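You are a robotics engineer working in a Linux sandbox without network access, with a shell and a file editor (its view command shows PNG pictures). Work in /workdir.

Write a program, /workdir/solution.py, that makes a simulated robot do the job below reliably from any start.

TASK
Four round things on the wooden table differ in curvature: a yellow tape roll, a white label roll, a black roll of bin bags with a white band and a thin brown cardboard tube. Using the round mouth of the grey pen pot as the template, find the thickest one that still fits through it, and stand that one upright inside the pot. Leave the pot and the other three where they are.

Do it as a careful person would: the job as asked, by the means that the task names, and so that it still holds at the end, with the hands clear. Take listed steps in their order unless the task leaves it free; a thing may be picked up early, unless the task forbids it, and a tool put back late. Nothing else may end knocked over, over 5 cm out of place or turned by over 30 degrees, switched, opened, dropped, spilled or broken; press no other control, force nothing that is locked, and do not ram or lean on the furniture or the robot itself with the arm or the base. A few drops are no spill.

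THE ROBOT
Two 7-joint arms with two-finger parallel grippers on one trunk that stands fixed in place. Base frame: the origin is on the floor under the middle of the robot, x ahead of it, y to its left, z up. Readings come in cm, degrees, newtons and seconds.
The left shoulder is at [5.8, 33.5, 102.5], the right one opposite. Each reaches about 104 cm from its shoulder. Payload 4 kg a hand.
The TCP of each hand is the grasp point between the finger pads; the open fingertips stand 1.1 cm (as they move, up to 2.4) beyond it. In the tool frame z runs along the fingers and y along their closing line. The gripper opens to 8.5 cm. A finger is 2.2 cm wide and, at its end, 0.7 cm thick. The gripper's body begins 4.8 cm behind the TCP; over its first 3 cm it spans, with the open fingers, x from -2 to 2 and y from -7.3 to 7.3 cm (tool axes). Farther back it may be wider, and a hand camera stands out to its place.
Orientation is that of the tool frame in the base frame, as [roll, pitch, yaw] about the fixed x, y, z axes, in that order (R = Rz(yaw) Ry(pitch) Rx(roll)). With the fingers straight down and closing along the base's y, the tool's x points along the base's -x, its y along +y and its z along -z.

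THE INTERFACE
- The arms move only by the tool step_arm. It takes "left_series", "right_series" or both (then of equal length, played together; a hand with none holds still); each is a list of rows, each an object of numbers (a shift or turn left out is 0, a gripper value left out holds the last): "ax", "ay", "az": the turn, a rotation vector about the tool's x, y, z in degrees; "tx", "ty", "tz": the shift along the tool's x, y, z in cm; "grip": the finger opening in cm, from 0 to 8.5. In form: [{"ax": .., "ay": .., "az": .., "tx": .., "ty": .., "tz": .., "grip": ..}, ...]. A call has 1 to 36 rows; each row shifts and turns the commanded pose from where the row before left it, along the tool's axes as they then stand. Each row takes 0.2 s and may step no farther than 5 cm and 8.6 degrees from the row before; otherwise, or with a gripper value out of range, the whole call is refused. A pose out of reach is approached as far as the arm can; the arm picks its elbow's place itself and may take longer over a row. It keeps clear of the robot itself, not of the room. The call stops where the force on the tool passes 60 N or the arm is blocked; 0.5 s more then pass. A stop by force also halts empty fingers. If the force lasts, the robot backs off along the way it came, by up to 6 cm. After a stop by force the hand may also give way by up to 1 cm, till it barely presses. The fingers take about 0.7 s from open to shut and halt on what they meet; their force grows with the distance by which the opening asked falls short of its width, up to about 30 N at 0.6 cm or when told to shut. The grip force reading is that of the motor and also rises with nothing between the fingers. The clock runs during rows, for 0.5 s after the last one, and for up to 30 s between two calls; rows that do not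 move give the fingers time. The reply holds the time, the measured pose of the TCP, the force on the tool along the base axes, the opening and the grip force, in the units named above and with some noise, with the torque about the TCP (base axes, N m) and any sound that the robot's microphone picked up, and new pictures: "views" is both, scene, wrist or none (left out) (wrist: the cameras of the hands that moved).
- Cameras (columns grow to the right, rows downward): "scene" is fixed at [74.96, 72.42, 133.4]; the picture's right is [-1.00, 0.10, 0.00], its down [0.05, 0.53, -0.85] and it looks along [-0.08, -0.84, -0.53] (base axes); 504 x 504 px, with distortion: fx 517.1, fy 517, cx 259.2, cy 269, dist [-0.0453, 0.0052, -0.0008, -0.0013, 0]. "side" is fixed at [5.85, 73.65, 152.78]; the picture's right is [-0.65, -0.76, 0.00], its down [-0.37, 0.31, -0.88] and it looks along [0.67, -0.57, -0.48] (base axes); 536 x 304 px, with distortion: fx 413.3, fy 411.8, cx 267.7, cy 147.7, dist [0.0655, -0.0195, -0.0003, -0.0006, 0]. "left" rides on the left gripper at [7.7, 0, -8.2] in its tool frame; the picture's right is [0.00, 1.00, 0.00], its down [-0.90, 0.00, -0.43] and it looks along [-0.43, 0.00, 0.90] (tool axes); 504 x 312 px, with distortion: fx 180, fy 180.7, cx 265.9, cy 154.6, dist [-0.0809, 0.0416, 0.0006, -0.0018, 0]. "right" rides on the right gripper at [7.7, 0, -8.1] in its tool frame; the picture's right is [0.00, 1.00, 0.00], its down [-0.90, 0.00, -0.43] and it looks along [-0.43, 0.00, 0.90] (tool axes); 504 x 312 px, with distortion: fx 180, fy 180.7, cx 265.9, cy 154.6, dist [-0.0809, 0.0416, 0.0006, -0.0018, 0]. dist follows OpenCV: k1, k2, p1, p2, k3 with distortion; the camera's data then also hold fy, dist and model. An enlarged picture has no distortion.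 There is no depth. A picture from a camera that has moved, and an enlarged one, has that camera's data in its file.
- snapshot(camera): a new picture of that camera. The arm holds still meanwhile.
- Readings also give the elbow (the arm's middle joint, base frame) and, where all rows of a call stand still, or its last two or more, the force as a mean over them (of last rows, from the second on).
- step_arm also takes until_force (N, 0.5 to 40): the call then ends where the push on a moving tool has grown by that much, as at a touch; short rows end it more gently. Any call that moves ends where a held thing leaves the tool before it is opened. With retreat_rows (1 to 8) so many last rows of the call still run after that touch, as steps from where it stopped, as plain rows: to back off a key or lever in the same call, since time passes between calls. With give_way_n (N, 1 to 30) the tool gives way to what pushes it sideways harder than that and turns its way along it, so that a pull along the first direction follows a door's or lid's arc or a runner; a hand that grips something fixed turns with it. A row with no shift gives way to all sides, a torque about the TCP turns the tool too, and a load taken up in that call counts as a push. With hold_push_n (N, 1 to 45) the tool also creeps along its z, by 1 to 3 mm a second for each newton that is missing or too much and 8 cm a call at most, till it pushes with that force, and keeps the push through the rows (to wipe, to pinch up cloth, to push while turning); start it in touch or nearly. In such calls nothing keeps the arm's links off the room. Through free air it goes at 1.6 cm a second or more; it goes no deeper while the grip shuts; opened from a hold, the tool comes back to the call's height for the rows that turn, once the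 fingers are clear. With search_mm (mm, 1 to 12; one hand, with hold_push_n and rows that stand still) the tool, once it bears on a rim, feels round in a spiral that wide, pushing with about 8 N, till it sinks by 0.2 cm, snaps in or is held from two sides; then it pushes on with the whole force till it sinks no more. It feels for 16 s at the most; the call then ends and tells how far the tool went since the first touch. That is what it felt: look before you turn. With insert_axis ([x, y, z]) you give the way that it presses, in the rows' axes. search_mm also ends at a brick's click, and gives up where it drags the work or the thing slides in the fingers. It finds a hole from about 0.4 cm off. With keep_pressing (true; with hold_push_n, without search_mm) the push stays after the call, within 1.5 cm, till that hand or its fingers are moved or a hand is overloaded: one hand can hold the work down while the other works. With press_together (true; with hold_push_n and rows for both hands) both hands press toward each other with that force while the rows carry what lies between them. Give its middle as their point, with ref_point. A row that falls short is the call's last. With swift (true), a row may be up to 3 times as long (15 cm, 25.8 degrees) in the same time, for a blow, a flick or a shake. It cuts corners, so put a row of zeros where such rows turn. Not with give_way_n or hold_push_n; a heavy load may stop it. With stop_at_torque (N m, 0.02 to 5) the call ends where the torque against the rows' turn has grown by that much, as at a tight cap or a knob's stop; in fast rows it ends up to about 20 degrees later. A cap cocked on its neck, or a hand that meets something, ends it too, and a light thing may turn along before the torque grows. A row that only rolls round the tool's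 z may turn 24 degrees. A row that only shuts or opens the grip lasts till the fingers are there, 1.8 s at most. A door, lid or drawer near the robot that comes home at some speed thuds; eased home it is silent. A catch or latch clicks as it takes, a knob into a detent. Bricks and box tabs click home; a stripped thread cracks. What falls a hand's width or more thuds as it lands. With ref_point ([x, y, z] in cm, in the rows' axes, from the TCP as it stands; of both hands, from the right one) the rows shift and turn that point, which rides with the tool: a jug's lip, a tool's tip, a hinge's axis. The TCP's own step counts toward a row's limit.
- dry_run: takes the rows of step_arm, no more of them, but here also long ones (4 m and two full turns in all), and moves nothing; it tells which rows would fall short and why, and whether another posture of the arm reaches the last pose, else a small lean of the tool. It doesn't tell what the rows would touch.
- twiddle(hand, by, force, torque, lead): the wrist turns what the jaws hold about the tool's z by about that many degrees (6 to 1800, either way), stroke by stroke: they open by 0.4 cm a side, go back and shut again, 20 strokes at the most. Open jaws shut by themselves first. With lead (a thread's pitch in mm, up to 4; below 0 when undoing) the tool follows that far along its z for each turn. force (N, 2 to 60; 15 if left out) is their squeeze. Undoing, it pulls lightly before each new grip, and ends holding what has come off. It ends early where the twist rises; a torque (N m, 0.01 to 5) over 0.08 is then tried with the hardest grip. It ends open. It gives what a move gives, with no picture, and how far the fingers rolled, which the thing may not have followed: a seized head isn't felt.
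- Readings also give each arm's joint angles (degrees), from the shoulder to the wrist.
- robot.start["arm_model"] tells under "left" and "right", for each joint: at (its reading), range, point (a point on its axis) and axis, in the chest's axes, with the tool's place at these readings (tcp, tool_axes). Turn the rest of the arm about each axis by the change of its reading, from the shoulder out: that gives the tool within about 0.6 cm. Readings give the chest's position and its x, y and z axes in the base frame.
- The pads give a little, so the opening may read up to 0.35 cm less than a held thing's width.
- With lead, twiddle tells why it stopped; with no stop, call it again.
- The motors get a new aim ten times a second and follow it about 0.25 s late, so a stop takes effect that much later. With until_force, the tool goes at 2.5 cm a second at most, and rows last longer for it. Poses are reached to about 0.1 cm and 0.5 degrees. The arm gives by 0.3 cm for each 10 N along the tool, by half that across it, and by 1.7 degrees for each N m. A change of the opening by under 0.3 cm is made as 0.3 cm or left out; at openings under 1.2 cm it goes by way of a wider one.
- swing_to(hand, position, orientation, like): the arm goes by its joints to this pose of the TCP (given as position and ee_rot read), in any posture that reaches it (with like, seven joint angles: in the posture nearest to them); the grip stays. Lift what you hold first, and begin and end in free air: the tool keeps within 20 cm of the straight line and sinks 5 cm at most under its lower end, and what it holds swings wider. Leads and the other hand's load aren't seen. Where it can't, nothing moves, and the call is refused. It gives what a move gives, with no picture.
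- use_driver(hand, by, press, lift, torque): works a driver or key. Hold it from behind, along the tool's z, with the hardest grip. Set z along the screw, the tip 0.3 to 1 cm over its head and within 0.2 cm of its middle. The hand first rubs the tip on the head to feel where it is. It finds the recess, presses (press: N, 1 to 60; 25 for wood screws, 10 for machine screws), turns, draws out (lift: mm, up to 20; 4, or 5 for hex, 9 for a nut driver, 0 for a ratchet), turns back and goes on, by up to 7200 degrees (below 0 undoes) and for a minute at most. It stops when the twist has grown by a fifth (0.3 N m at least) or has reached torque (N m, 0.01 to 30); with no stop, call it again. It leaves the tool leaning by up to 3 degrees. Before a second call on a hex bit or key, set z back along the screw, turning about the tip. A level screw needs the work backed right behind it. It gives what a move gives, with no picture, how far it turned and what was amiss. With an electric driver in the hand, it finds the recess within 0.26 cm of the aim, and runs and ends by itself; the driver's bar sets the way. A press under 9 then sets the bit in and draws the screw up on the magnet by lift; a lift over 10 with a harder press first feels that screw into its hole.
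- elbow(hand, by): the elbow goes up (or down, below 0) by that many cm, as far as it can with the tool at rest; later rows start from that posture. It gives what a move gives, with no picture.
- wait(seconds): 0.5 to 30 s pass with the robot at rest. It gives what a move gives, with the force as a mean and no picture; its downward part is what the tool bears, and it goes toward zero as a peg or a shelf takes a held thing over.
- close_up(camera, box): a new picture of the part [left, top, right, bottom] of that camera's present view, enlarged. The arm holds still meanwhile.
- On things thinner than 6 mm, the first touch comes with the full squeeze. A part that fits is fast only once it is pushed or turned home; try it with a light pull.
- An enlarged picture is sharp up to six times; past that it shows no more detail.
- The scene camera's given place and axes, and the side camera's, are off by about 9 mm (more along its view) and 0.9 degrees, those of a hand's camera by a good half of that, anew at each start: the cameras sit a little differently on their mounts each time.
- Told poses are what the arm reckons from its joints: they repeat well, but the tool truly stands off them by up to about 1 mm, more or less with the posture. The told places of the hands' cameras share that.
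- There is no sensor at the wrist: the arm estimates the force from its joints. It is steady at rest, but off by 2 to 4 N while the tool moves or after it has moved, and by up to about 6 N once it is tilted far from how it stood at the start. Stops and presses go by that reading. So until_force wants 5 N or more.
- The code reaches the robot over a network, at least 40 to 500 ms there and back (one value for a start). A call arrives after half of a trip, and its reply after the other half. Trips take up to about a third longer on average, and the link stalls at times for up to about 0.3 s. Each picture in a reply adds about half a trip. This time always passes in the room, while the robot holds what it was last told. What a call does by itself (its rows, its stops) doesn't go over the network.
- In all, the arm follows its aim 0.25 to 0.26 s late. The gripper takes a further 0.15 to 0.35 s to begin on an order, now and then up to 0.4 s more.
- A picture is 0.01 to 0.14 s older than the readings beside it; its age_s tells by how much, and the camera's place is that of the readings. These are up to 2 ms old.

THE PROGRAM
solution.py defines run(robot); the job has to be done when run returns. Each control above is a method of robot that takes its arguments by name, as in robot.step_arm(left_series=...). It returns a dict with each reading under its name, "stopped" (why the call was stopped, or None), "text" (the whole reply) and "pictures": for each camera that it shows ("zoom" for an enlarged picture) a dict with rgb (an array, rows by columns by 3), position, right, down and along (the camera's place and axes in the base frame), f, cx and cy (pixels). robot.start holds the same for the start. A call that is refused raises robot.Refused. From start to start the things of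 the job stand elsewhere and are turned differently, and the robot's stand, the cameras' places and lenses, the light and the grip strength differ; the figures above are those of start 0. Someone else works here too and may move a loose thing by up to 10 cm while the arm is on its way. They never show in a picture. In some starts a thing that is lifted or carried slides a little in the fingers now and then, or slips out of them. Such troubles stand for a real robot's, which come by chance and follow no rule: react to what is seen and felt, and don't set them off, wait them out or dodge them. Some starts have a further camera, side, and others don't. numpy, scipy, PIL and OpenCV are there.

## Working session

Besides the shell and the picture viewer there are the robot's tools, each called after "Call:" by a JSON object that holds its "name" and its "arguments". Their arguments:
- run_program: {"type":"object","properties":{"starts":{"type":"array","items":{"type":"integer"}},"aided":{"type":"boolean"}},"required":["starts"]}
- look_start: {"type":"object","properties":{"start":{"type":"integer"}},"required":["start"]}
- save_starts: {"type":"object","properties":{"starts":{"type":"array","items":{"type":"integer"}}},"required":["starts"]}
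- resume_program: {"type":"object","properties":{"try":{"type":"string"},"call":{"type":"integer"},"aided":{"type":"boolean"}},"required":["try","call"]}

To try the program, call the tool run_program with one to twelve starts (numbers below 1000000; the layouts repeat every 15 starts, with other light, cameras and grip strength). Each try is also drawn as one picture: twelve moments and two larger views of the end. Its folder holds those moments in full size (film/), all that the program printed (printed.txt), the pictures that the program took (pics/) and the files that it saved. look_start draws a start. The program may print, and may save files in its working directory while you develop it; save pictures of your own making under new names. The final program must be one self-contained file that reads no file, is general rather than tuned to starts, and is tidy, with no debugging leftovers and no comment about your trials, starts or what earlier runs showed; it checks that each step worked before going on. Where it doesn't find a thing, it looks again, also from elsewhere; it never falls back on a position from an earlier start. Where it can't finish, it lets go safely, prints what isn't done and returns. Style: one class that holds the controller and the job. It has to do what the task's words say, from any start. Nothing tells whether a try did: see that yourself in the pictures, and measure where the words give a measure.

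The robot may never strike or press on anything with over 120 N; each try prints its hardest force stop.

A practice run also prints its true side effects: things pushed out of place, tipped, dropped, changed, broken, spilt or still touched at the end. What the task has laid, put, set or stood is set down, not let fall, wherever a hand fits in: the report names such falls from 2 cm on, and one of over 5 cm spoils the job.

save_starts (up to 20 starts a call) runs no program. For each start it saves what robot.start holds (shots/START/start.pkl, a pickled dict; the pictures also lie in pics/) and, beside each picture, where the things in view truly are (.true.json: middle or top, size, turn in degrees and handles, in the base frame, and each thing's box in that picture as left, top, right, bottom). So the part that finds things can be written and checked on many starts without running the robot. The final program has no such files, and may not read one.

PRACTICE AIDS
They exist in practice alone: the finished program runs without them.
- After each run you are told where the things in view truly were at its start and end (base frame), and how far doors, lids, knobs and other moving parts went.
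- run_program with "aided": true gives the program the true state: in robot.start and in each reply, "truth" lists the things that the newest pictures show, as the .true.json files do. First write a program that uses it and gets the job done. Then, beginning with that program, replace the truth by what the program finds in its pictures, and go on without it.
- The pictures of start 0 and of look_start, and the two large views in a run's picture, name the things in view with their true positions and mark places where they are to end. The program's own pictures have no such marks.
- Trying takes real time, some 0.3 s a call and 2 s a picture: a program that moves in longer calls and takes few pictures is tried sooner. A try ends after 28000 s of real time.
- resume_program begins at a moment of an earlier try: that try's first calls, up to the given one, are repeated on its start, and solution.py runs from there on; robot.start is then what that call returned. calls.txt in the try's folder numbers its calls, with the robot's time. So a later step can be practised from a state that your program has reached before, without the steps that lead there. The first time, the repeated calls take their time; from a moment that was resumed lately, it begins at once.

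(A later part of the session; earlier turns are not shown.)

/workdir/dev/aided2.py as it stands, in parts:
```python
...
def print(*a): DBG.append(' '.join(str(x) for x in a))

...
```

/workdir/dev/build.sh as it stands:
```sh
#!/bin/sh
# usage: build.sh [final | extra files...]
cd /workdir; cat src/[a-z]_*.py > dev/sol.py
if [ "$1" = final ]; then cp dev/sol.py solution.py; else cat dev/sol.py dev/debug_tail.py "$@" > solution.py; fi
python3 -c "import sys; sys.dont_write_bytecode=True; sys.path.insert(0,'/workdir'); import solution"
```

```bash
cd /workdir && dev/build.sh final && wc -l solution.py && awk 'length>120{print FILENAME": "FNR}' solution.py; grep -nE "truth|open\(|pickle|_DBG|_LOG|drop at|imwrite|practice|trial|start [0-9]" solution.py; python3 -m pyflakes solution.py 2>/dev/null; python3 - <<'E'
import ast,re
s=open('/workdir/solution.py').read(); t=ast.parse(s)
names=[n.name for n in ast.walk(t) if isinstance(n,(ast.FunctionDef,ast.ClassDef))]+[x.id for n in t.body if isinstance(n,ast.Assign) for x in n.targets if isinstance(x,ast.Name)]
print('unused:',[n for n in names if len(re.findall(r'\b'+n+r'\b',s))<2])
print('classes:',[n.name for n in t.body if isinstance(n,ast.ClassDef)])
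E
cat src/b_vision.py
```

```text
1333 solution.py
unused: ['__init__']
classes: ['PotFitter']
# ---------------------------------------------------------------------------- pictures

def make_view(picture, hand, screens):
    """A picture with its camera and its colours relative to the wood; None if it shows no wood.

    `screens` are the robot's parts that may block the view, each as origin, axes and boxes.
    """
    rgb = cv2.GaussianBlur(picture["rgb"].astype(np.float32), (0, 0), 0.8)
    red, green, blue = np.moveaxis(rgb, -1, 0)
    pale = 2 * blue / (red + green + 1)
    wood = (pale < 0.3) & (red > 30) & (green < 0.85 * red)
    if wood.sum() < 400:
        return None
    tone = np.median(rgb[wood], axis=0)
    tint = (blue - red * tone[2] / tone[0] + 0.5 * (green - red * tone[1] / tone[0])) / tone[0]
    return Record(
        hand=hand, screens=screens, position=np.array(picture["position"], float),
        axes=unit(np.array([picture["right"], picture["down"], picture["along"]], float)),
        focal=np.array([picture["f"], picture.get("fy", picture["f"])]),
        middle=np.array([picture["cx"], picture["cy"]]),
        dist=np.array(picture.get("dist", np.zeros(5)), float), size=np.array(red.shape[::-1]),
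        pale=pale - np.median(pale[wood]), light=red / tone[0], tint=tint)


def remounted(view, fix):
    """The view with its camera shifted (cm) and turned (degrees) along its own axes."""
    axes = Rotation.from_rotvec(np.radians(fix[3:])).as_matrix().T @ view.axes
    return changed(view, position=view.position + fix[:3] @ view.axes, axes=axes)


def screened(view, body):
    """The view with a thing among what may block it."""
    aside = unit(np.cross(body.axis, view.position - body.centre))
    axes = np.column_stack([aside, np.cross(body.axis, aside), body.axis])
    corner = np.array([body.radius, 0.8 * body.radius, body.length / 2])
    return changed(view, screens=[*view.screens, (body.centre, axes, np.array([[-corner, corner]]))])


def project(view, points):
    """The pixels at which points show, lens distortion included."""
    local = (points - view.position) @ view.axes.T
    depth = np.maximum(local[..., 2], 0.5)
    x, y = local[..., 0] / depth, local[..., 1] / depth
    k1, k2, p1, p2, k3 = view.dist
    r2 = np.minimum(x * x + y * y, 4.0)
    gain = 1 + r2 * (k1 + r2 * (k2 + r2 * k3))
    bent = [x * gain + 2 * p1 * x * y + p2 * (r2 + 2 * x * x),
            y * gain + 2 * p2 * x * y + p1 * (r2 + 2 * y * y)]
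    return np.stack(bent, axis=-1) * view.focal + view.middle


def sample(image, pixels):
    return ndimage.map_coordinates(image, [pixels[..., 1], pixels[..., 0]], order=1, mode="nearest")


def in_picture(view, pixels):
    return np.all((pixels > 2) & (pixels < view.size - 3), axis=-1)


def in_sight(view, points):
    """Which points lie in the picture with no part of the robot in front of them."""
    seen = in_picture(view, project(view, points))
    for origin, axes, boxes in view.screens:
        eye = (view.position - origin) @ axes
        rays = (points - view.position) @ axes + 1e-9
        reach = (boxes + [[-0.3], [0.3]] - eye)[None] / rays[:, None, None]
        enter, leave = reach.min(axis=2).max(axis=-1), reach.max(axis=2).min(axis=-1)
        seen &= ~np.any((enter < leave) & (leave > 0) & (enter < 1), axis=1)
    return seen


def surface_points(body, eye, angles, heights, radii):
    """Points on a cylinder, with angles (radians) counted from the side that faces the eye."""
    toward = eye - body.centre
    front = unit(toward - (toward @ body.axis)[..., None] * body.axis)[..., None, :]
    ring = np.cos(angles)[:, None] * front + np.sin(angles)[:, None] * np.cross(body.axis, front)
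    return body.centre[..., None, :] + np.outer(heights * body.length, body.axis) + radii[:, None] * ring


def skin(body, rings=2):
    """Points all round a cylinder."""
    angles, heights = np.meshgrid(np.arange(16) * np.pi / 8, np.linspace(-0.5, 0.5, rings))
    return surface_points(body, body.centre + across(body.axis)[0], angles.ravel(), heights.ravel(),
                          np.full(angles.size, body.radius))


# ---------------------------------------------------------------------------- coarse search

def colour_classes(view):
    """How well each pixel suits each material, from 0 to 1."""
    lit = ramp(view.light, 0.33, 0.5)
    wood = ramp(view.pale, 0.16, 0.08) * ramp(view.light, 0.25, 0.4)
    solid = cv2.morphologyEx((wood > 0.5).astype(np.uint8), cv2.MORPH_OPEN, np.ones((5, 5)))
    parts, count = ndimage.label(solid)
    table = np.zeros(wood.shape, np.float32)
    if count:
        rows, columns = np.nonzero(parts == 1 + np.argmax(np.bincount(parts.ravel())[1:]))
        cv2.fillConvexPoly(table, cv2.convexHull(np.column_stack([columns, rows])), 1.0)
    return {
        "table": table,
        "near a thing": ndimage.maximum_filter(ramp(view.tint, 0.15, 0.35), 11),
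        "wood": wood,
        "black": ramp(view.light, 0.5, 0.3),
        "white": ramp(view.pale, 0.35, 0.6) * ramp(view.tint, 0.25, 0.7),
        "hole": ramp(view.tint, 1.0, 0.5),
        "bright": ramp(view.pale, 0.4, 0.6) * ramp(view.tint, 0.2, 1.4),
        "grey": ramp(view.pale, 0.5, 0.75) * lit,
        "mesh": ramp(view.pale, 0.05, 0.25) * lit,
        "yellow": ramp(view.tint, 0.05, 0.15) * ramp(view.pale, 0.5, 0.35) * lit,
        "card": ramp(view.pale, 0.15, 0.35) * ramp(view.pale, 0.85, 0.65) * ramp(view.light, 0.25, 0.45),
    }


def pattern(kind):
    """Patches that show a kind: (material, angles, heights in lengths, distance in radii)."""
    front, wide, ring = (-30, 0, 30), (-50, -25, 0, 25, 50), range(0, 360, 45)
    ground = [("wood", (-90, -45, 0, 45, 90), (-0.5,), 1.4), ("table", (-90, -135), (-0.3, 0), 1),
              ("table", (90, 135), (-0.3, 0), 1), ("table", (180,), (-0.3, 0), 1)]
    return {
        "bags": [("black", front, (-0.42, -0.3), 1), ("white", front, (-0.1, 0, 0.1), 1),
                 ("black", front, (0.3, 0.42), 1), ("wood", (-90, 90), (-0.35, 0, 0.35), 1.6)],
        "labels": [("bright", wide, (-0.3, 0, 0.3), 1), ("bright", ring, (0.5,), 0.65),
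                   ("hole", (0,), (0.5,), 0), *ground],
        "pot": [("grey", ring, (-0.46,), 0.6), ("mesh", ring, (0.5,), 0.85), *ground],
        "tape": [("yellow", wide, (-0.2, 0.2), 1), ("yellow", ring, (0.5,), 0.87),
                 ("card", (150, 180, 210), (0.2,), 0.7), *ground],
        "tube": [("card", (0,), (-0.35, -0.15, 0, 0.15, 0.35), 1), ("wood", (-90,), (-0.3, 0, 0.3), 2),
                 ("wood", (90,), (-0.3, 0, 0.3), 2), ("wood", (0,), (-0.8, 0.8), 0)],
    }[kind]


def likeness(body, view, classes):
    """How much the view looks like the body, for each of its centres."""
    scores = []
    for material, angles, heights, distance in pattern(body.kind):
        angles, heights = (grid.ravel() for grid in np.meshgrid(np.radians(angles), heights))
        radii = np.full(len(angles), distance * body.radius)
        pixels = project(view, surface_points(body, view.position, angles, heights, radii))
        scores.append(np.mean(sample(classes[material], pixels) * in_picture(view, pixels), axis=-1))
    return np.prod(np.array(scores) + 0.01, axis=0) ** (1 / min(len(scores), 4))


def table_grid(table):
    x, y = np.meshgrid(np.arange(35.0, 130.0), np.arange(-80.0, 80.0), indexing="ij")
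    return np.stack([x, y, np.full_like(x, table)], axis=-1)


def on_table(spots, views, classes):
    pixels = [project(view, spots) for view in views]
    return np.any([(sample(colours["table"], at) > 0.5) & in_picture(view, at)
                   for view, colours, at in zip(views, classes, pixels)], axis=0)


def search(shape, axes, views, classes, table, stray):
    """The place on the table and the axis at which the views look most like the shape."""
    spots = table_grid(table)
    allowed = on_table(spots, views, classes)
    if stray:
        allowed &= level_distance(spots, shape.centre) < stray
    best, best_score = None, 0.0
    for axis in axes:
        body = changed(shape, axis=axis)
        centres = spots + UP * half_height(body)
        total = np.zeros(allowed.shape)
        for view, colours in zip(views, classes):
            chosen = allowed & (sample(colours["near a thing"], project(view, centres)) > 0.5)
            score = np.zeros(allowed.shape)
            score[chosen] = likeness(changed(body, centre=centres[chosen]), view, colours)
            score[chosen] *= in_sight(view, centres[chosen])
            total += (0.3 * score + 0.7 * ndimage.maximum_filter(score, 3)) / len(views)
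        index = np.unravel_index(np.argmax(total), total.shape)
        if total[index] > best_score:
            best, best_score = changed(body, centre=centres[index]), total[index]
    return best, best_score


def spot_things(views, shapes, table, placed=(), stray=None):
    """Rough poses of the things that the wide views show, apart from those already placed.

    With `stray`, a thing is sought only that far from where it was.
    """
    if not views:
        return []
    classes = [colour_classes(view) for view in views]

    def blank(thing):
        for view, colours in zip(views, classes):
            hull = cv2.convexHull(project(view, skin(thing)).round().astype(np.int32))
            for material in ("bright", "grey", "mesh", "yellow", "card"):
                cv2.fillConvexPoly(colours[material], hull, 0.2)
            cv2.fillConvexPoly(colours["wood"], hull, 0.7)

    for body in placed:
        blank(body)
    lying = [direction(heading) for heading in range(0, 180, 10)]
    leaning = [direction(heading, rise) for heading in range(0, 360, 15) for rise in (20, 40, 60, 78)]
    found = []
    for shape in shapes:
        body, score = search(shape, lying if shape.kind == "tube" else [UP], views, classes, table, stray)
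        if shape.kind == "bags" and score < 0.8:
            fallen, fallen_score = search(shape, lying + leaning, views, classes, table, stray)
            if fallen_score > score + 0.08:
                body, score = fallen, fallen_score
        if score > 0.3:
            found.append(changed(body, score=score))
            blank(body)
    return found


def table_outline(views, table):
    """The corners of the part of the table top that the views show."""
    spots = table_grid(table).reshape(-1, 3)
    seen = on_table(spots, views, [colour_classes(view) for view in views])
    return cv2.convexHull(spots[seen, :2].astype(np.float32))[:, 0].astype(float)


# ---------------------------------------------------------------------------- outline fit

def outline(body, eye):
    """Where a cylinder's edges show from the eye: angles, heights, radial insets and edge types."""
    toward = eye - body.centre
    along = toward @ body.axis
    half = np.arccos(min(0.99, body.radius / np.linalg.norm(toward - along * body.axis)))
    banded = body.kind == "bags"
    rows = []
    for sign in (1, -1):
        for height in np.linspace(-0.46, 0.46, int(body.length * 1.3)):
            rows.append((sign * half, height, 0.0, False, banded and not BAND[0] < height < BAND[1]))
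        face_shows = sign * along > body.length / 2
        start, stop = (half, 2 * np.pi - half) if face_shows else (-half, half)
        for angle in np.linspace(start, stop, int(body.radius * 5) + 4)[1:-1]:
            rows.append((angle, sign * 0.5, KINDS[body.kind].bevel, True, banded))
    if banded:
        rows += [(angle, height, 0.0, True, False)
                 for height in BAND for angle in np.linspace(-0.7 * half, 0.7 * half, 8)]
    angles, heights, insets, on_arc, black = (np.array(column) for column in zip(*rows))
    return Record(angles=angles, heights=heights, insets=insets, on_arc=on_arc, black=black)


def edge_points(body, eye, edges):
    return surface_points(body, eye, edges.angles, edges.heights, body.radius - edges.insets)


def trace(body, view, slack, play):
    """Find the body's outline in a view, shifted by up to `slack` and each point by `play` more."""
    edges = outline(body, view.position)
    points = edge_points(body, view.position, edges)
    seen = in_sight(view, points)
    pixels = project(view, points)
    ahead = changed(edges, angles=edges.angles + 0.01 * edges.on_arc,
                    heights=edges.heights + 0.01 * ~edges.on_arc)
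    tangents = unit(project(view, edge_points(body, view.position, ahead)) - pixels)
    outward = np.where(edges.on_arc[:, None], np.outer(edges.heights, body.axis) * 0.1,
                       0.1 * (points - body.centre - np.outer(edges.heights * body.length, body.axis)))
    normals = tangents[:, ::-1] * [1, -1]
    normals *= np.sign(np.sum(normals * (project(view, points + outward) - pixels), axis=1))[:, None]
    scale = view.focal[0] / np.maximum((points - view.position) @ view.axes[2], 3.0)
    images = ramp(view.tint, 0.03, KINDS[body.kind].tint), ramp(view.light, 0.7, 0.25)

    def step(spots):
        """How clearly the body ends at spots [point, candidate, pixel]."""
        total = 0.0
        for out, weight in ((-2.5, 0.5), (-1, 0.5), (1, -0.45), (2.5, -0.35), (5, -0.2)):
            for aside in (-2, 2):
                at = spots + (out * normals + aside * tangents)[:, None]
                value = np.empty(at.shape[:2])
                for image, chosen in zip(images, (~edges.black, edges.black)):
                    value[chosen] = sample(image, at[chosen])
                total = total + weight / 2 * value
        return total * in_picture(view, spots)

    if slack and seen.sum() >= 12:
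        span = slack * np.median(scale[seen])
        line = np.linspace(-span, span, 2 * int(min(span / 2, 14)) + 3)
        shifts = np.array(list(itertools.product(line, line)))
        shifts = shifts * (scale / np.median(scale[seen]))[:, None, None]
        pixels = pixels + shifts[:, np.argmax(np.maximum(step(pixels[:, None] + shifts), 0)[seen].sum(axis=0))]
    offsets = np.outer(np.maximum(play * scale, 2.5), np.linspace(-1, 1, 41))
    response = step(pixels[:, None] + offsets[..., None] * normals[:, None])
    peak = np.argmax(response * (1 - 0.2 * np.linspace(-1, 1, 41) ** 2), axis=1)
    rows = np.arange(len(peak))
    good = seen & (response[rows, peak] > 0.3) & (peak > 0) & (peak < 40)
    good &= good.sum() >= 6
    found = pixels + offsets[rows, peak][:, None] * normals
    noise = np.hypot(0.8, 0.05 * scale) * np.where((body.kind == "pot") & ~edges.on_arc, 4.0, 1.0)
    return Record(edges=Record(**{key: value[good] for key, value in vars(edges).items()}),
                  pixels=found[good], normals=normals[good], noise=noise[good], expected=seen.sum())


def misfit(body, view, traced):
    """Distances between the body's outline and the traced one, in units of their noise."""
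    pixels = project(view, edge_points(body, view.position, traced.edges))
    return np.sum((pixels - traced.pixels) * traced.normals, axis=1) / traced.noise


def nudged(body, step):
    """The body after a step: three shifts, two tilts, radius and length."""
    first, second = across(body.axis)
    return changed(body, centre=body.centre + step[:3], radius=body.radius + step[5],
                   axis=unit(body.axis + step[3] * first + step[4] * second), length=body.length + step[6])


def solve(terms, size):
    """Gauss-Newton on terms (indices of the unknowns, residual function, whether it has outliers)."""
    unknowns = np.zeros(size)
    for _ in range(6):
        normal, gradient = 1e-6 * np.eye(size), np.zeros(size)
        for indices, residual, robust in terms:
            values = residual(unknowns[indices])
            slopes = np.array([residual(unknowns[indices] + 1e-4 * row) - values
                               for row in np.eye(len(indices))]) / 1e-4
            weights = 0.3 / (1 + (values / 1.5) ** 2) if robust else np.ones(len(values))
            normal[np.ix_(indices, indices)] += (slopes * weights) @ slopes.T
            gradient[indices] += (slopes * weights) @ values
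        unknowns -= np.linalg.solve(normal, gradient)
    return unknowns


def resting(body, level, upright):
    """Residuals that keep a body standing or lying flat on a level."""
    lean = body.axis[:2] if upright else body.axis[2:]
    return np.r_[lean / 0.002, (body.centre[2] - level - (body.length / 2 if upright else body.radius)) / 0.03]


def agreement(body, *views):
    """The share of the body's visible outline that the views confirm; a mere scrap counts for less."""
    traces = [trace(body, view, 0, 0.3) for view in views]
    confirmed = sum(np.sum(np.abs(misfit(body, view, traced)) < 2.5) for view, traced in zip(views, traces))
    return confirmed / max(sum(traced.expected for traced in traces), 1.6 * body.length + 6 * body.radius)


def fit_pose(guess, views, slack, level=None, lean=0.3):
    """Fit a measured body to views; it rests on `level`, or else may tilt by about `lean` radians."""
    body, upright = guess, tilt(guess) < 45
    for shift, play in ((slack, 0.9), (0.5, 0.6), (0, 0.4), (0, 0.25)):
        def moved(step, start=body):
            return nudged(start, np.r_[step, 0, 0])

        def prior(step):
            near = np.r_[(moved(step).centre - guess.centre) / 3.0, (moved(step).axis - guess.axis) / lean]
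            return near if level is None else np.r_[near, resting(moved(step), level, upright)]

        terms = [(np.arange(5), prior, False)]
        for view in views:
            traced = trace(body, view, shift, play)
            terms.append((np.arange(5), lambda step, v=view, t=traced: misfit(moved(step), v, t), True))
        body = moved(solve(terms, 5))
    return body


def fit_scene(bodies, sightings, table):
    """Fit the resting bodies' poses and sizes, the table's height and both camera mounts together.

    `sightings` are pairs of a key of `bodies` and a view as its camera told it.
    """
    bodies, fixes = dict(bodies), {hand: np.zeros(6) for hand in SIDE}
    mount = {hand: 1 + 6 * number + np.arange(6) for number, hand in enumerate(SIDE)}
    place = {key: 13 + 7 * number + np.arange(7) for number, key in enumerate(bodies)}
    for shift, play in ((2.5, 0.9), (1.0, 0.6), (0, 0.4), (0, 0.25)):
        terms = [(np.array([0]), lambda step: step / 5.0, False)]
        for hand in SIDE:
            terms.append((mount[hand], lambda step, h=hand: (fixes[h] + step) / 0.3, False))
        for key, body in bodies.items():
            terms.append((place[key], lambda step: step / [3, 3, 3, 0.3, 0.3, 0.5, 1], False))
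            terms.append((np.r_[place[key], 0], lambda step, b=body:
                          resting(nudged(b, step), table + step[7], tilt(b) < 45), False))
        for key, view in sightings:
            traced = trace(bodies[key], remounted(view, fixes[view.hand]), shift, play)
            terms.append((np.r_[place[key], mount[view.hand]], lambda step, b=bodies[key], v=view, t=traced:
                          misfit(nudged(b, step), remounted(v, fixes[v.hand] + step[7:]), t), True))
        step = solve(terms, 13 + 7 * len(bodies))
        bodies = {key: nudged(body, step[place[key]]) for key, body in bodies.items()}
        fixes = {hand: fixes[hand] + step[mount[hand]] for hand in SIDE}
        table += step[0]
    return bodies, fixes, table


def mouth_diameter(pot, views):
    """The clear width of the pot's mouth: where the solid rim gives way to the mesh behind it."""
    insets = np.arange(-0.1, 1.0, 0.05)
    angles = np.radians(np.r_[50:100:2, -98:-48:2])
    profile = np.zeros(len(insets))
    for view in views:
        for index, inset in enumerate(insets):
            ring = surface_points(pot, view.position, angles, np.full(len(angles), 0.49),
                                  np.full(len(angles), pot.radius - inset))
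            profile[index] += np.mean(np.minimum(sample(view.tint, project(view, ring)), 0.8))
    fall = np.where(insets > 0.1, -np.gradient(profile), 0)
    return 2 * (pot.radius - insets[np.argmax(fall)])
```

Call:
{"name": "run_program", "arguments": {"starts": [300,301,302,303,304,305,306,307,308,309,310,311]}}

```text
start 300: the program ran to its end; ended at 122 s after 95 calls; force stops 0; side effects: none; picture: runs/021_start300/film.png
truly, at the start (base frame, cm): roll of bin bags middle [97.1, -4.0, 84.9], turned 26.0 degrees; pen pot top [91.7, 16.6, 75.8], turned 88.0 degrees; empty roll core middle [70.5, 5.1, 77.0], turned -88.0 degrees
truly, at the end (base frame, cm): roll of bin bags middle [91.4, 16.5, 85.3], turned 45.0 degrees; pen pot top [91.7, 16.6, 75.8], turned 88.0 degrees
The mouth is 7.6 cm wide; the roll of bin bags 5.1, the label roll 8.2, the tape roll 10.7, the cardboard tube 3.1.
The thickest that fits is the roll of bin bags.
Done: the roll of bin bags stands upright in the pot.

start 301: the program ran to its end; ended at 107 s after 87 calls; force stops 0; side effects: none; picture: runs/021_start301/film.png
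truly, at the start (base frame, cm): roll of bin bags middle [68.8, 31.9, 84.9], turned -42.0 degrees; pen pot top [82.0, -11.3, 75.8], turned 46.0 degrees; empty roll core middle [70.2, 4.0, 77.0], turned -88.0 degrees; pen pot middle [82.0, -11.3, 80.3], turned 46.0 degrees
truly, at the end (base frame, cm): roll of bin bags middle [82.1, -11.2, 85.3], turned -50.0 degrees; pen pot top [82.0, -11.3, 75.8], turned 46.0 degrees
The mouth is 7.5 cm wide; the roll of bin bags 5.2, the label roll 8.1, the tape roll 10.7, the cardboard tube 3.0.
The thickest that fits is the roll of bin bags.
Done: the roll of bin bags stands upright in the pot.

start 302: the program ran to its end; ended at 256 s after 161 calls; force stops 0; side effects: none; picture: runs/021_start302/film.png
truly, at the start (base frame, cm): roll of bin bags middle [92.3, 14.1, 84.9], turned 142.0 degrees; pen pot top [74.8, -30.5, 75.8], turned -40.0 degrees; empty roll core middle [67.6, 0.7, 77.0], turned -90.0 degrees
truly, at the end (base frame, cm): roll of bin bags middle [75.0, -30.5, 85.3], turned 131.0 degrees; pen pot top [74.8, -30.5, 75.8], turned -40.0 degrees
The mouth is 7.4 cm wide; the roll of bin bags 5.1, the label roll 8.1, the tape roll 10.7, the cardboard tube 3.1.
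The thickest that fits is the roll of bin bags.
Setback: the roll has slid down in the fingers.
Setback: the roll has slid down in the fingers.
Done: the roll of bin bags stands upright in the pot.

start 303: the program ran to its end; ended at 115 s after 85 calls; force stops 0; side effects: none; picture: runs/021_start303/film.png
truly, at the start (base frame, cm): roll of bin bags middle [76.9, 20.1, 84.9], turned 173.0 degrees; pen pot top [80.4, 9.5, 75.8], turned -174.0 degrees; empty roll core middle [62.8, 3.4, 77.0], turned -85.0 degrees; pen pot middle [80.4, 9.5, 80.3], turned -174.0 degrees
truly, at the end (base frame, cm): roll of bin bags middle [80.7, 9.5, 85.3], turned 173.0 degrees; pen pot top [80.4, 9.5, 75.8], turned -174.0 degrees
The mouth is 7.5 cm wide; the roll of bin bags 5.1, the label roll 8.2, the tape roll 10.7, the cardboard tube 3.1.
The thickest that fits is the roll of bin bags.
Done: the roll of bin bags stands upright in the pot.

start 304: the program ran to its end; ended at 159 s after 87 calls; force stops 0; side effects: none; picture: runs/021_start304/film.png
truly, at the start (base frame, cm): roll of bin bags middle [74.6, 33.9, 84.9], turned -80.0 degrees; pen pot top [80.3, -12.6, 75.8], turned 96.0 degrees; empty roll core middle [65.1, 1.2, 77.0], turned -87.0 degrees
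truly, at the end (base frame, cm): roll of bin bags middle [79.8, -13.1, 85.3], turned -93.0 degrees; pen pot top [80.3, -12.6, 75.8], turned 96.0 degrees
The mouth is 7.5 cm wide; the roll of bin bags 5.1, the label roll 8.3, the tape roll 10.8, the cardboard tube 3.1.
The thickest that fits is the roll of bin bags.
Done: the roll of bin bags stands upright in the pot.

start 305: the program ran to its end; ended at 101 s after 79 calls; force stops 0; side effects: none; picture: runs/021_start305/film.png
truly, at the start (base frame, cm): roll of bin bags middle [93.6, 31.7, 84.9], turned 121.0 degrees; pen pot top [88.5, 13.9, 75.8], turned -128.0 degrees; empty roll core middle [64.7, 5.4, 77.0], turned -85.0 degrees
truly, at the end (base frame, cm): roll of bin bags middle [88.6, 14.1, 85.3], turned 114.0 degrees; pen pot top [88.5, 13.9, 75.8], turned -128.0 degrees
The mouth is 7.5 cm wide; the roll of bin bags 5.2, the label roll 8.2, the tape roll 10.7, the cardboard tube 3.1.
The thickest that fits is the roll of bin bags.
Done: the roll of bin bags stands upright in the pot.

start 306: the program ran to its end; ended at 111 s after 88 calls; force stops 0; side effects: none; picture: runs/021_start306/film.png
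truly, at the start (base frame, cm): roll of bin bags middle [86.4, 0.5, 84.9], turned -95.0 degrees; pen pot top [85.9, -16.2, 75.8], turned 157.0 degrees; empty roll core middle [66.4, -9.7, 77.0], turned -95.0 degrees; pen pot middle [85.9, -16.2, 80.3], turned 157.0 degrees
truly, at the end (base frame, cm): roll of bin bags middle [85.8, -16.3, 85.3], turned -97.0 degrees; pen pot top [85.9, -16.2, 75.8], turned 157.0 degrees
The mouth is 7.5 cm wide; the roll of bin bags 5.1, the label roll 8.2, the tape roll 10.8, the cardboard tube 3.1.
The thickest that fits is the roll of bin bags.
Done: the roll of bin bags stands upright in the pot.

start 307: the program ran to its end; ended at 125 s after 87 calls; force stops 0; side effects: none; picture: runs/021_start307/film.png
truly, at the start (base frame, cm): roll of bin bags middle [84.8, 28.7, 84.9], turned 130.0 degrees; pen pot top [80.2, -22.4, 75.8], turned -166.0 degrees; empty roll core middle [63.7, 3.8, 77.0], turned -85.0 degrees
truly, at the end (base frame, cm): roll of bin bags middle [80.2, -22.4, 85.3], turned 88.0 degrees; pen pot top [80.2, -22.4, 75.8], turned -166.0 degrees
The mouth is 7.5 cm wide; the roll of bin bags 5.1, the label roll 8.2, the tape roll 10.8, the cardboard tube 3.1.
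The thickest that fits is the roll of bin bags.
Done: the roll of bin bags stands upright in the pot.

start 308: the program ran to its end; ended at 115 s after 90 calls; force stops 0; side effects: none; picture: runs/021_start308/film.png
truly, at the start (base frame, cm): roll of bin bags middle [75.5, 26.8, 84.9], turned 161.0 degrees; pen pot top [85.3, -26.4, 75.8], turned 165.0 degrees; empty roll core middle [68.1, -6.0, 77.0], turned -93.0 degrees
truly, at the end (base frame, cm): roll of bin bags middle [85.4, -26.5, 85.3], turned 133.0 degrees; pen pot top [85.3, -26.4, 75.8], turned 165.0 degrees
The mouth is 7.5 cm wide; the roll of bin bags 5.2, the label roll 8.2, the tape roll 10.8, the cardboard tube 3.1.
The thickest that fits is the roll of bin bags.
Done: the roll of bin bags stands upright in the pot.

start 309: the program ran to its end; ended at 116 s after 79 calls; force stops 0; side effects: none; picture: runs/021_start309/film.png
truly, at the start (base frame, cm): roll of bin bags middle [91.1, -9.7, 84.9], turned 178.0 degrees; pen pot top [69.2, -10.4, 75.8], turned -166.0 degrees; pen pot middle [69.2, -10.4, 80.3], turned -166.0 degrees; empty roll core middle [71.2, -0.2, 77.0], turned -94.0 degrees
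truly, at the end (base frame, cm): roll of bin bags middle [69.3, -10.6, 85.3], turned -169.0 degrees; pen pot top [69.2, -10.4, 75.8], turned -166.0 degrees
The mouth is 7.6 cm wide; the roll of bin bags 5.1, the label roll 8.2, the tape roll 10.8, the cardboard tube 3.1.
The thickest that fits is the roll of bin bags.
Done: the roll of bin bags stands upright in the pot.

start 310: the program ran to its end; ended at 109 s after 94 calls; force stops 0; side effects: none; picture: runs/021_start310/film.png
truly, at the start (base frame, cm): roll of bin bags middle [70.5, 19.1, 84.9], turned 50.0 degrees; pen pot top [87.1, -22.2, 75.8], turned -90.0 degrees; empty roll core middle [68.8, 0.2, 77.0], turned -89.0 degrees
truly, at the end (base frame, cm): roll of bin bags middle [87.3, -22.5, 85.3], turned 25.0 degrees; pen pot top [87.1, -22.2, 75.8], turned -90.0 degrees
The mouth is 7.5 cm wide; the roll of bin bags 5.2, the label roll 8.2, the tape roll 10.8, the cardboard tube 3.1.
The thickest that fits is the roll of bin bags.
Done: the roll of bin bags stands upright in the pot.

start 311: the program ran to its end; ended at 107 s after 90 calls; force stops 0; side effects: none; picture: runs/021_start311/film.png
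truly, at the start (base frame, cm): roll of bin bags middle [62.1, 5.7, 84.9], turned -93.0 degrees; pen pot top [60.2, -26.3, 75.8], turned -138.0 degrees; pen pot middle [60.2, -26.3, 80.3], turned -138.0 degrees; empty roll core middle [65.6, -11.5, 77.0], turned -96.0 degrees
truly, at the end (base frame, cm): roll of bin bags middle [60.2, -26.3, 85.3], turned -109.0 degrees; pen pot top [60.2, -26.3, 75.8], turned -138.0 degrees; pen pot middle [60.2, -26.3, 80.3], turned -138.0 degrees
The mouth is 7.6 cm wide; the roll of bin bags 5.2, the label roll 8.2, the tape roll 10.8, the cardboard tube 3.1.
The thickest that fits is the roll of bin bags.
Done: the roll of bin bags stands upright in the pot.
```

View /workdir/runs/021_start302/film.png

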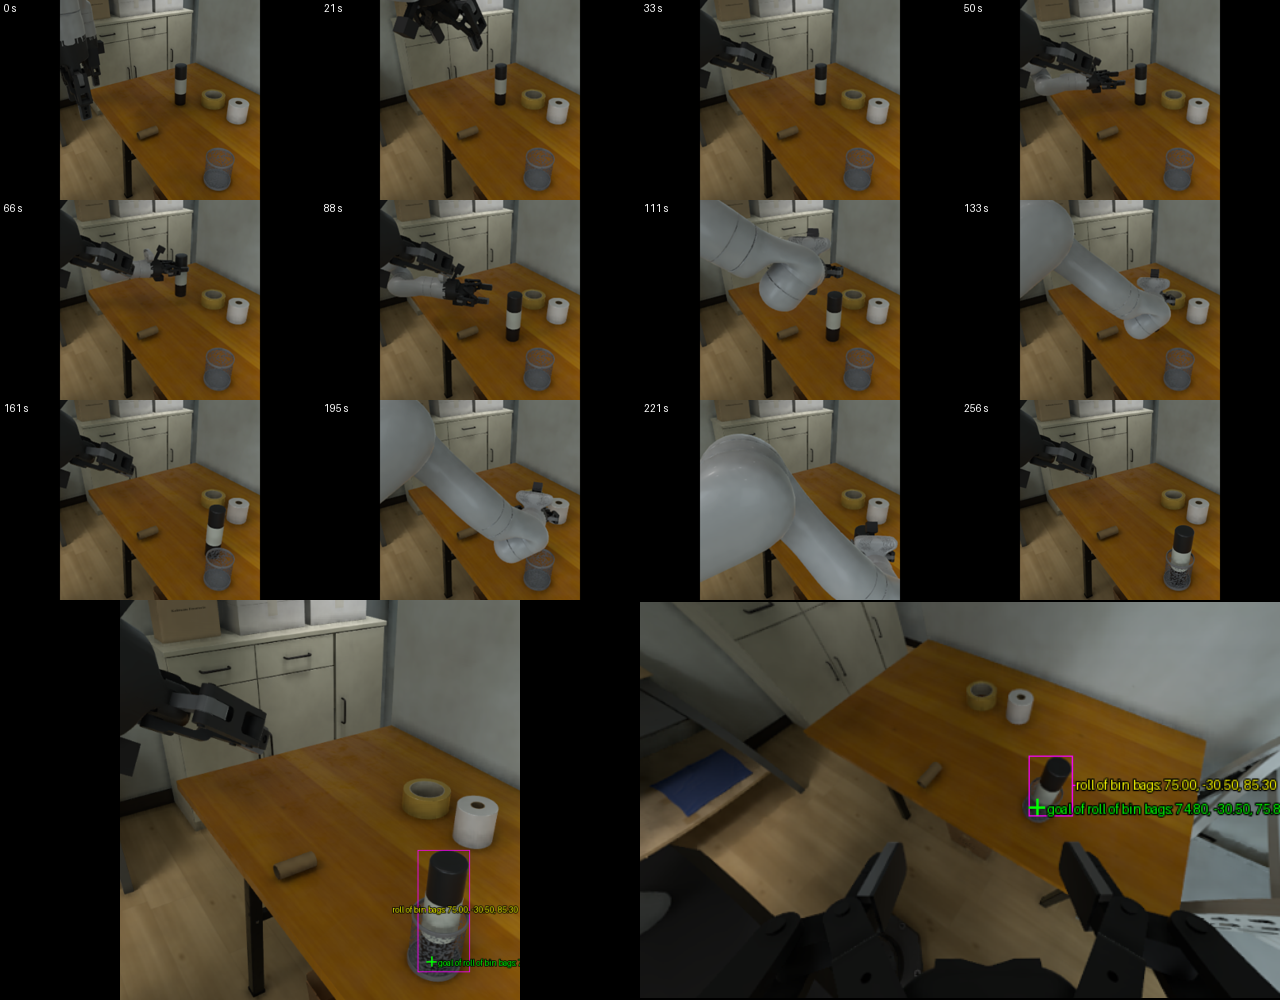

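Call:
{"name": "run_program", "arguments": {"starts": [312,313,314,4101,15877,90413,123458,270019,381245,505050,777781,999983]}}

```text
start 312: the program ran to its end; ended at 172 s after 129 calls; force stops 0; side effects: none; picture: runs/022_start312/film.png
truly, at the start (base frame, cm): roll of bin bags middle [85.9, 11.8, 84.9], turned 27.0 degrees; pen pot top [91.9, -15.7, 75.8], turned 132.0 degrees; empty roll core middle [69.8, 4.3, 77.0], turned -86.0 degrees
truly, at the end (base frame, cm): roll of bin bags middle [92.0, -15.8, 85.3], turned 18.0 degrees; pen pot top [91.9, -15.7, 75.8], turned 132.0 degrees
The mouth is 7.5 cm wide; the roll of bin bags 5.1, the label roll 8.2, the tape roll 10.7, the cardboard tube 3.1.
The thickest that fits is the roll of bin bags.
Setback: the roll has slid down in the fingers.
Done: the roll of bin bags stands upright in the pot.

start 313: the program ran to its end; ended at 146 s after 95 calls; force stops 0; side effects: none; picture: runs/022_start313/film.png
truly, at the start (base frame, cm): roll of bin bags middle [89.8, 14.8, 84.9], turned -163.0 degrees; pen pot top [89.7, -39.3, 75.8], turned 96.0 degrees; empty roll core middle [70.7, -5.9, 77.0], turned -96.0 degrees
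truly, at the end (base frame, cm): roll of bin bags middle [90.2, -39.6, 85.3], turned 154.0 degrees; pen pot top [89.7, -39.3, 75.8], turned 96.0 degrees
The mouth is 7.5 cm wide; the roll of bin bags 5.0, the label roll 8.2, the tape roll 10.7, the cardboard tube 3.0.
The thickest that fits is the roll of bin bags.
Done: the roll of bin bags stands upright in the pot.

start 314: the program ran to its end; ended at 117 s after 79 calls; force stops 0; side effects: none; picture: runs/022_start314/film.png
truly, at the start (base frame, cm): roll of bin bags middle [76.6, -15.8, 84.9], turned 114.0 degrees; pen pot top [70.3, -28.8, 75.8], turned 48.0 degrees; empty roll core middle [63.0, -1.7, 77.0], turned -91.0 degrees; pen pot middle [70.3, -28.8, 80.3], turned 48.0 degrees
truly, at the end (base frame, cm): roll of bin bags middle [70.3, -29.0, 85.3], turned 111.0 degrees; pen pot top [70.3, -28.8, 75.8], turned 48.0 degrees
The mouth is 7.5 cm wide; the roll of bin bags 5.2, the label roll 8.2, the tape roll 10.8, the cardboard tube 3.0.
The thickest that fits is the roll of bin bags.
Done: the roll of bin bags stands upright in the pot.

start 4101: the program ran to its end; ended at 99 s after 82 calls; force stops 0; side effects: none; picture: runs/022_start4101/film.png
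truly, at the start (base frame, cm): roll of bin bags middle [86.4, 0.5, 84.9], turned -95.0 degrees; pen pot top [85.9, -16.2, 75.8], turned 157.0 degrees; empty roll core middle [66.4, -9.7, 77.0], turned -95.0 degrees
truly, at the end (base frame, cm): roll of bin bags middle [85.7, -16.4, 85.3], turned -97.0 degrees; pen pot top [85.9, -16.2, 75.8], turned 157.0 degrees
The mouth is 7.6 cm wide; the roll of bin bags 5.2, the label roll 8.2, the tape roll 10.8, the cardboard tube 3.1.
The thickest that fits is the roll of bin bags.
Done: the roll of bin bags stands upright in the pot.

start 15877: the program ran to its end; ended at 131 s after 91 calls; force stops 0; side effects: none; picture: runs/022_start15877/film.png
truly, at the start (base frame, cm): roll of bin bags middle [84.8, 28.7, 84.9], turned 130.0 degrees; pen pot top [80.2, -22.4, 75.8], turned -166.0 degrees; empty roll core middle [63.7, 3.8, 77.0], turned -85.0 degrees; pen pot middle [80.2, -22.4, 80.3], turned -166.0 degrees
truly, at the end (base frame, cm): roll of bin bags middle [79.9, -22.5, 85.3], turned 102.0 degrees; pen pot top [80.2, -22.4, 75.8], turned -166.0 degrees
The mouth is 7.6 cm wide; the roll of bin bags 5.2, the label roll 8.3, the tape roll 10.9, the cardboard tube 3.1.
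The thickest that fits is the roll of bin bags.
Done: the roll of bin bags stands upright in the pot.

start 90413: the program ran to its end; ended at 123 s after 95 calls; force stops 0; side effects: none; picture: runs/022_start90413/film.png
truly, at the start (base frame, cm): roll of bin bags middle [75.5, 26.7, 84.9], turned 161.0 degrees; pen pot top [85.2, -26.4, 75.8], turned 165.0 degrees; empty roll core middle [68.1, -6.0, 77.0], turned -93.0 degrees
truly, at the end (base frame, cm): roll of bin bags middle [85.3, -26.7, 85.3], turned 133.0 degrees; pen pot top [85.2, -26.4, 75.8], turned 165.0 degrees
The mouth is 7.5 cm wide; the roll of bin bags 5.1, the label roll 8.2, the tape roll 10.7, the cardboard tube 3.1.
The thickest that fits is the roll of bin bags.
Done: the roll of bin bags stands upright in the pot.

start 123458: the program ran to its end; ended at 108 s after 91 calls; force stops 0; side effects: none; picture: runs/022_start123458/film.png
truly, at the start (base frame, cm): roll of bin bags middle [75.5, 26.7, 84.9], turned 161.0 degrees; pen pot top [85.2, -26.4, 75.8], turned 165.0 degrees; empty roll core middle [68.1, -6.0, 77.0], turned -93.0 degrees; pen pot middle [85.2, -26.4, 80.3], turned 165.0 degrees
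truly, at the end (base frame, cm): roll of bin bags middle [85.3, -26.5, 85.3], turned 133.0 degrees; pen pot top [85.2, -26.4, 75.8], turned 165.0 degrees
The mouth is 7.5 cm wide; the roll of bin bags 5.2, the label roll 8.1, the tape roll 10.7, the cardboard tube 3.0.
The thickest that fits is the roll of bin bags.
Done: the roll of bin bags stands upright in the pot.

start 270019: the program ran to its end; ended at 108 s after 87 calls; force stops 0; side effects: none; picture: runs/022_start270019/film.png
truly, at the start (base frame, cm): roll of bin bags middle [74.6, 34.0, 84.9], turned -80.0 degrees; pen pot top [80.3, -12.6, 75.8], turned 96.0 degrees; empty roll core middle [65.1, 1.2, 77.0], turned -87.0 degrees; pen pot middle [80.3, -12.6, 80.3], turned 96.0 degrees
truly, at the end (base frame, cm): roll of bin bags middle [80.3, -12.8, 85.3], turned -91.0 degrees; pen pot top [80.3, -12.6, 75.8], turned 96.0 degrees
The mouth is 7.7 cm wide; the roll of bin bags 5.2, the label roll 8.3, the tape roll 10.9, the cardboard tube 3.1.
The thickest that fits is the roll of bin bags.
Done: the roll of bin bags stands upright in the pot.

start 381245: the program ran to its end; ended at 104 s after 79 calls; force stops 0; side effects: none; picture: runs/022_start381245/film.png
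truly, at the start (base frame, cm): roll of bin bags middle [93.6, 31.7, 84.9], turned 121.0 degrees; pen pot top [88.5, 14.0, 75.8], turned -128.0 degrees; empty roll core middle [64.7, 5.4, 77.0], turned -85.0 degrees
truly, at the end (base frame, cm): roll of bin bags middle [88.3, 14.0, 85.3], turned 115.0 degrees; pen pot top [88.5, 14.0, 75.8], turned -128.0 degrees
The mouth is 7.6 cm wide; the roll of bin bags 5.1, the label roll 8.2, the tape roll 10.7, the cardboard tube 3.0.
The thickest that fits is the roll of bin bags.
Done: the roll of bin bags stands upright in the pot.

start 505050: the program ran to its end; ended at 153 s after 87 calls; force stops 0; side effects: none; picture: runs/022_start505050/film.png
truly, at the start (base frame, cm): roll of bin bags middle [97.1, -4.0, 84.9], turned 26.0 degrees; pen pot top [91.7, 16.6, 75.8], turned 88.0 degrees; empty roll core middle [70.5, 5.1, 77.0], turned -88.0 degrees
truly, at the end (base frame, cm): roll of bin bags middle [91.5, 16.8, 85.3], turned 45.0 degrees; pen pot top [91.7, 16.6, 75.8], turned 88.0 degrees
The mouth is 7.6 cm wide; the roll of bin bags 5.1, the label roll 8.3, the tape roll 10.7, the cardboard tube 3.1.
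The thickest that fits is the roll of bin bags.
Done: the roll of bin bags stands upright in the pot.

start 777781: the program ran to its end; ended at 139 s after 87 calls; force stops 0; side effects: none; picture: runs/022_start777781/film.png
truly, at the start (base frame, cm): roll of bin bags middle [68.8, 31.9, 84.9], turned -42.0 degrees; pen pot top [82.0, -11.3, 75.8], turned 46.0 degrees; empty roll core middle [70.2, 4.0, 77.0], turned -88.0 degrees; pen pot middle [82.0, -11.3, 80.3], turned 46.0 degrees
truly, at the end (base frame, cm): roll of bin bags middle [81.7, -11.7, 85.3], turned -50.0 degrees; pen pot top [82.0, -11.3, 75.8], turned 46.0 degrees
The mouth is 7.7 cm wide; the roll of bin bags 5.2, the label roll 8.3, the tape roll 10.9, the cardboard tube 3.1.
The thickest that fits is the roll of bin bags.
Done: the roll of bin bags stands upright in the pot.

start 999983: the program ran to its end; ended at 117 s after 92 calls; force stops 0; side effects: none; picture: runs/022_start999983/film.png
truly, at the start (base frame, cm): roll of bin bags middle [75.5, 26.7, 84.9], turned 161.0 degrees; pen pot top [85.2, -26.4, 75.8], turned 165.0 degrees; empty roll core middle [68.1, -6.0, 77.0], turned -93.0 degrees; pen pot middle [85.2, -26.4, 80.3], turned 165.0 degrees
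truly, at the end (base frame, cm): roll of bin bags middle [85.3, -26.5, 85.3], turned 136.0 degrees; pen pot top [85.2, -26.4, 75.8], turned 165.0 degrees
The mouth is 7.5 cm wide; the roll of bin bags 5.2, the label roll 8.2, the tape roll 10.8, the cardboard tube 3.1.
The thickest that fits is the roll of bin bags.
Done: the roll of bin bags stands upright in the pot.
```

```bash
cd /workdir && python3 - <<'E'
import cv2,glob,numpy as np
ims=[]
for d in sorted(glob.glob('runs/02[12]_*')):
    im=cv2.resize(cv2.imread(d+'/film.png')[620:860,760:1240],(400,200),interpolation=cv2.INTER_AREA)
    cv2.putText(im,d.split('start')[1],(6,20),0,0.6,(255,255,255),2); ims.append(im)
cv2.imwrite('dev/t.png',np.vstack([np.hstack(ims[i:i+4]) for i in range(0,24,4)]))
E
cmp solution.py runs/022_start312/solution.py && cmp solution.py runs/021_start300/solution.py && echo same; grep -c Setback runs/02[12]_*/printed.txt | grep -v ':0'
```

```text
same
runs/021_start302/printed.txt:2
runs/022_start312/printed.txt:1
```

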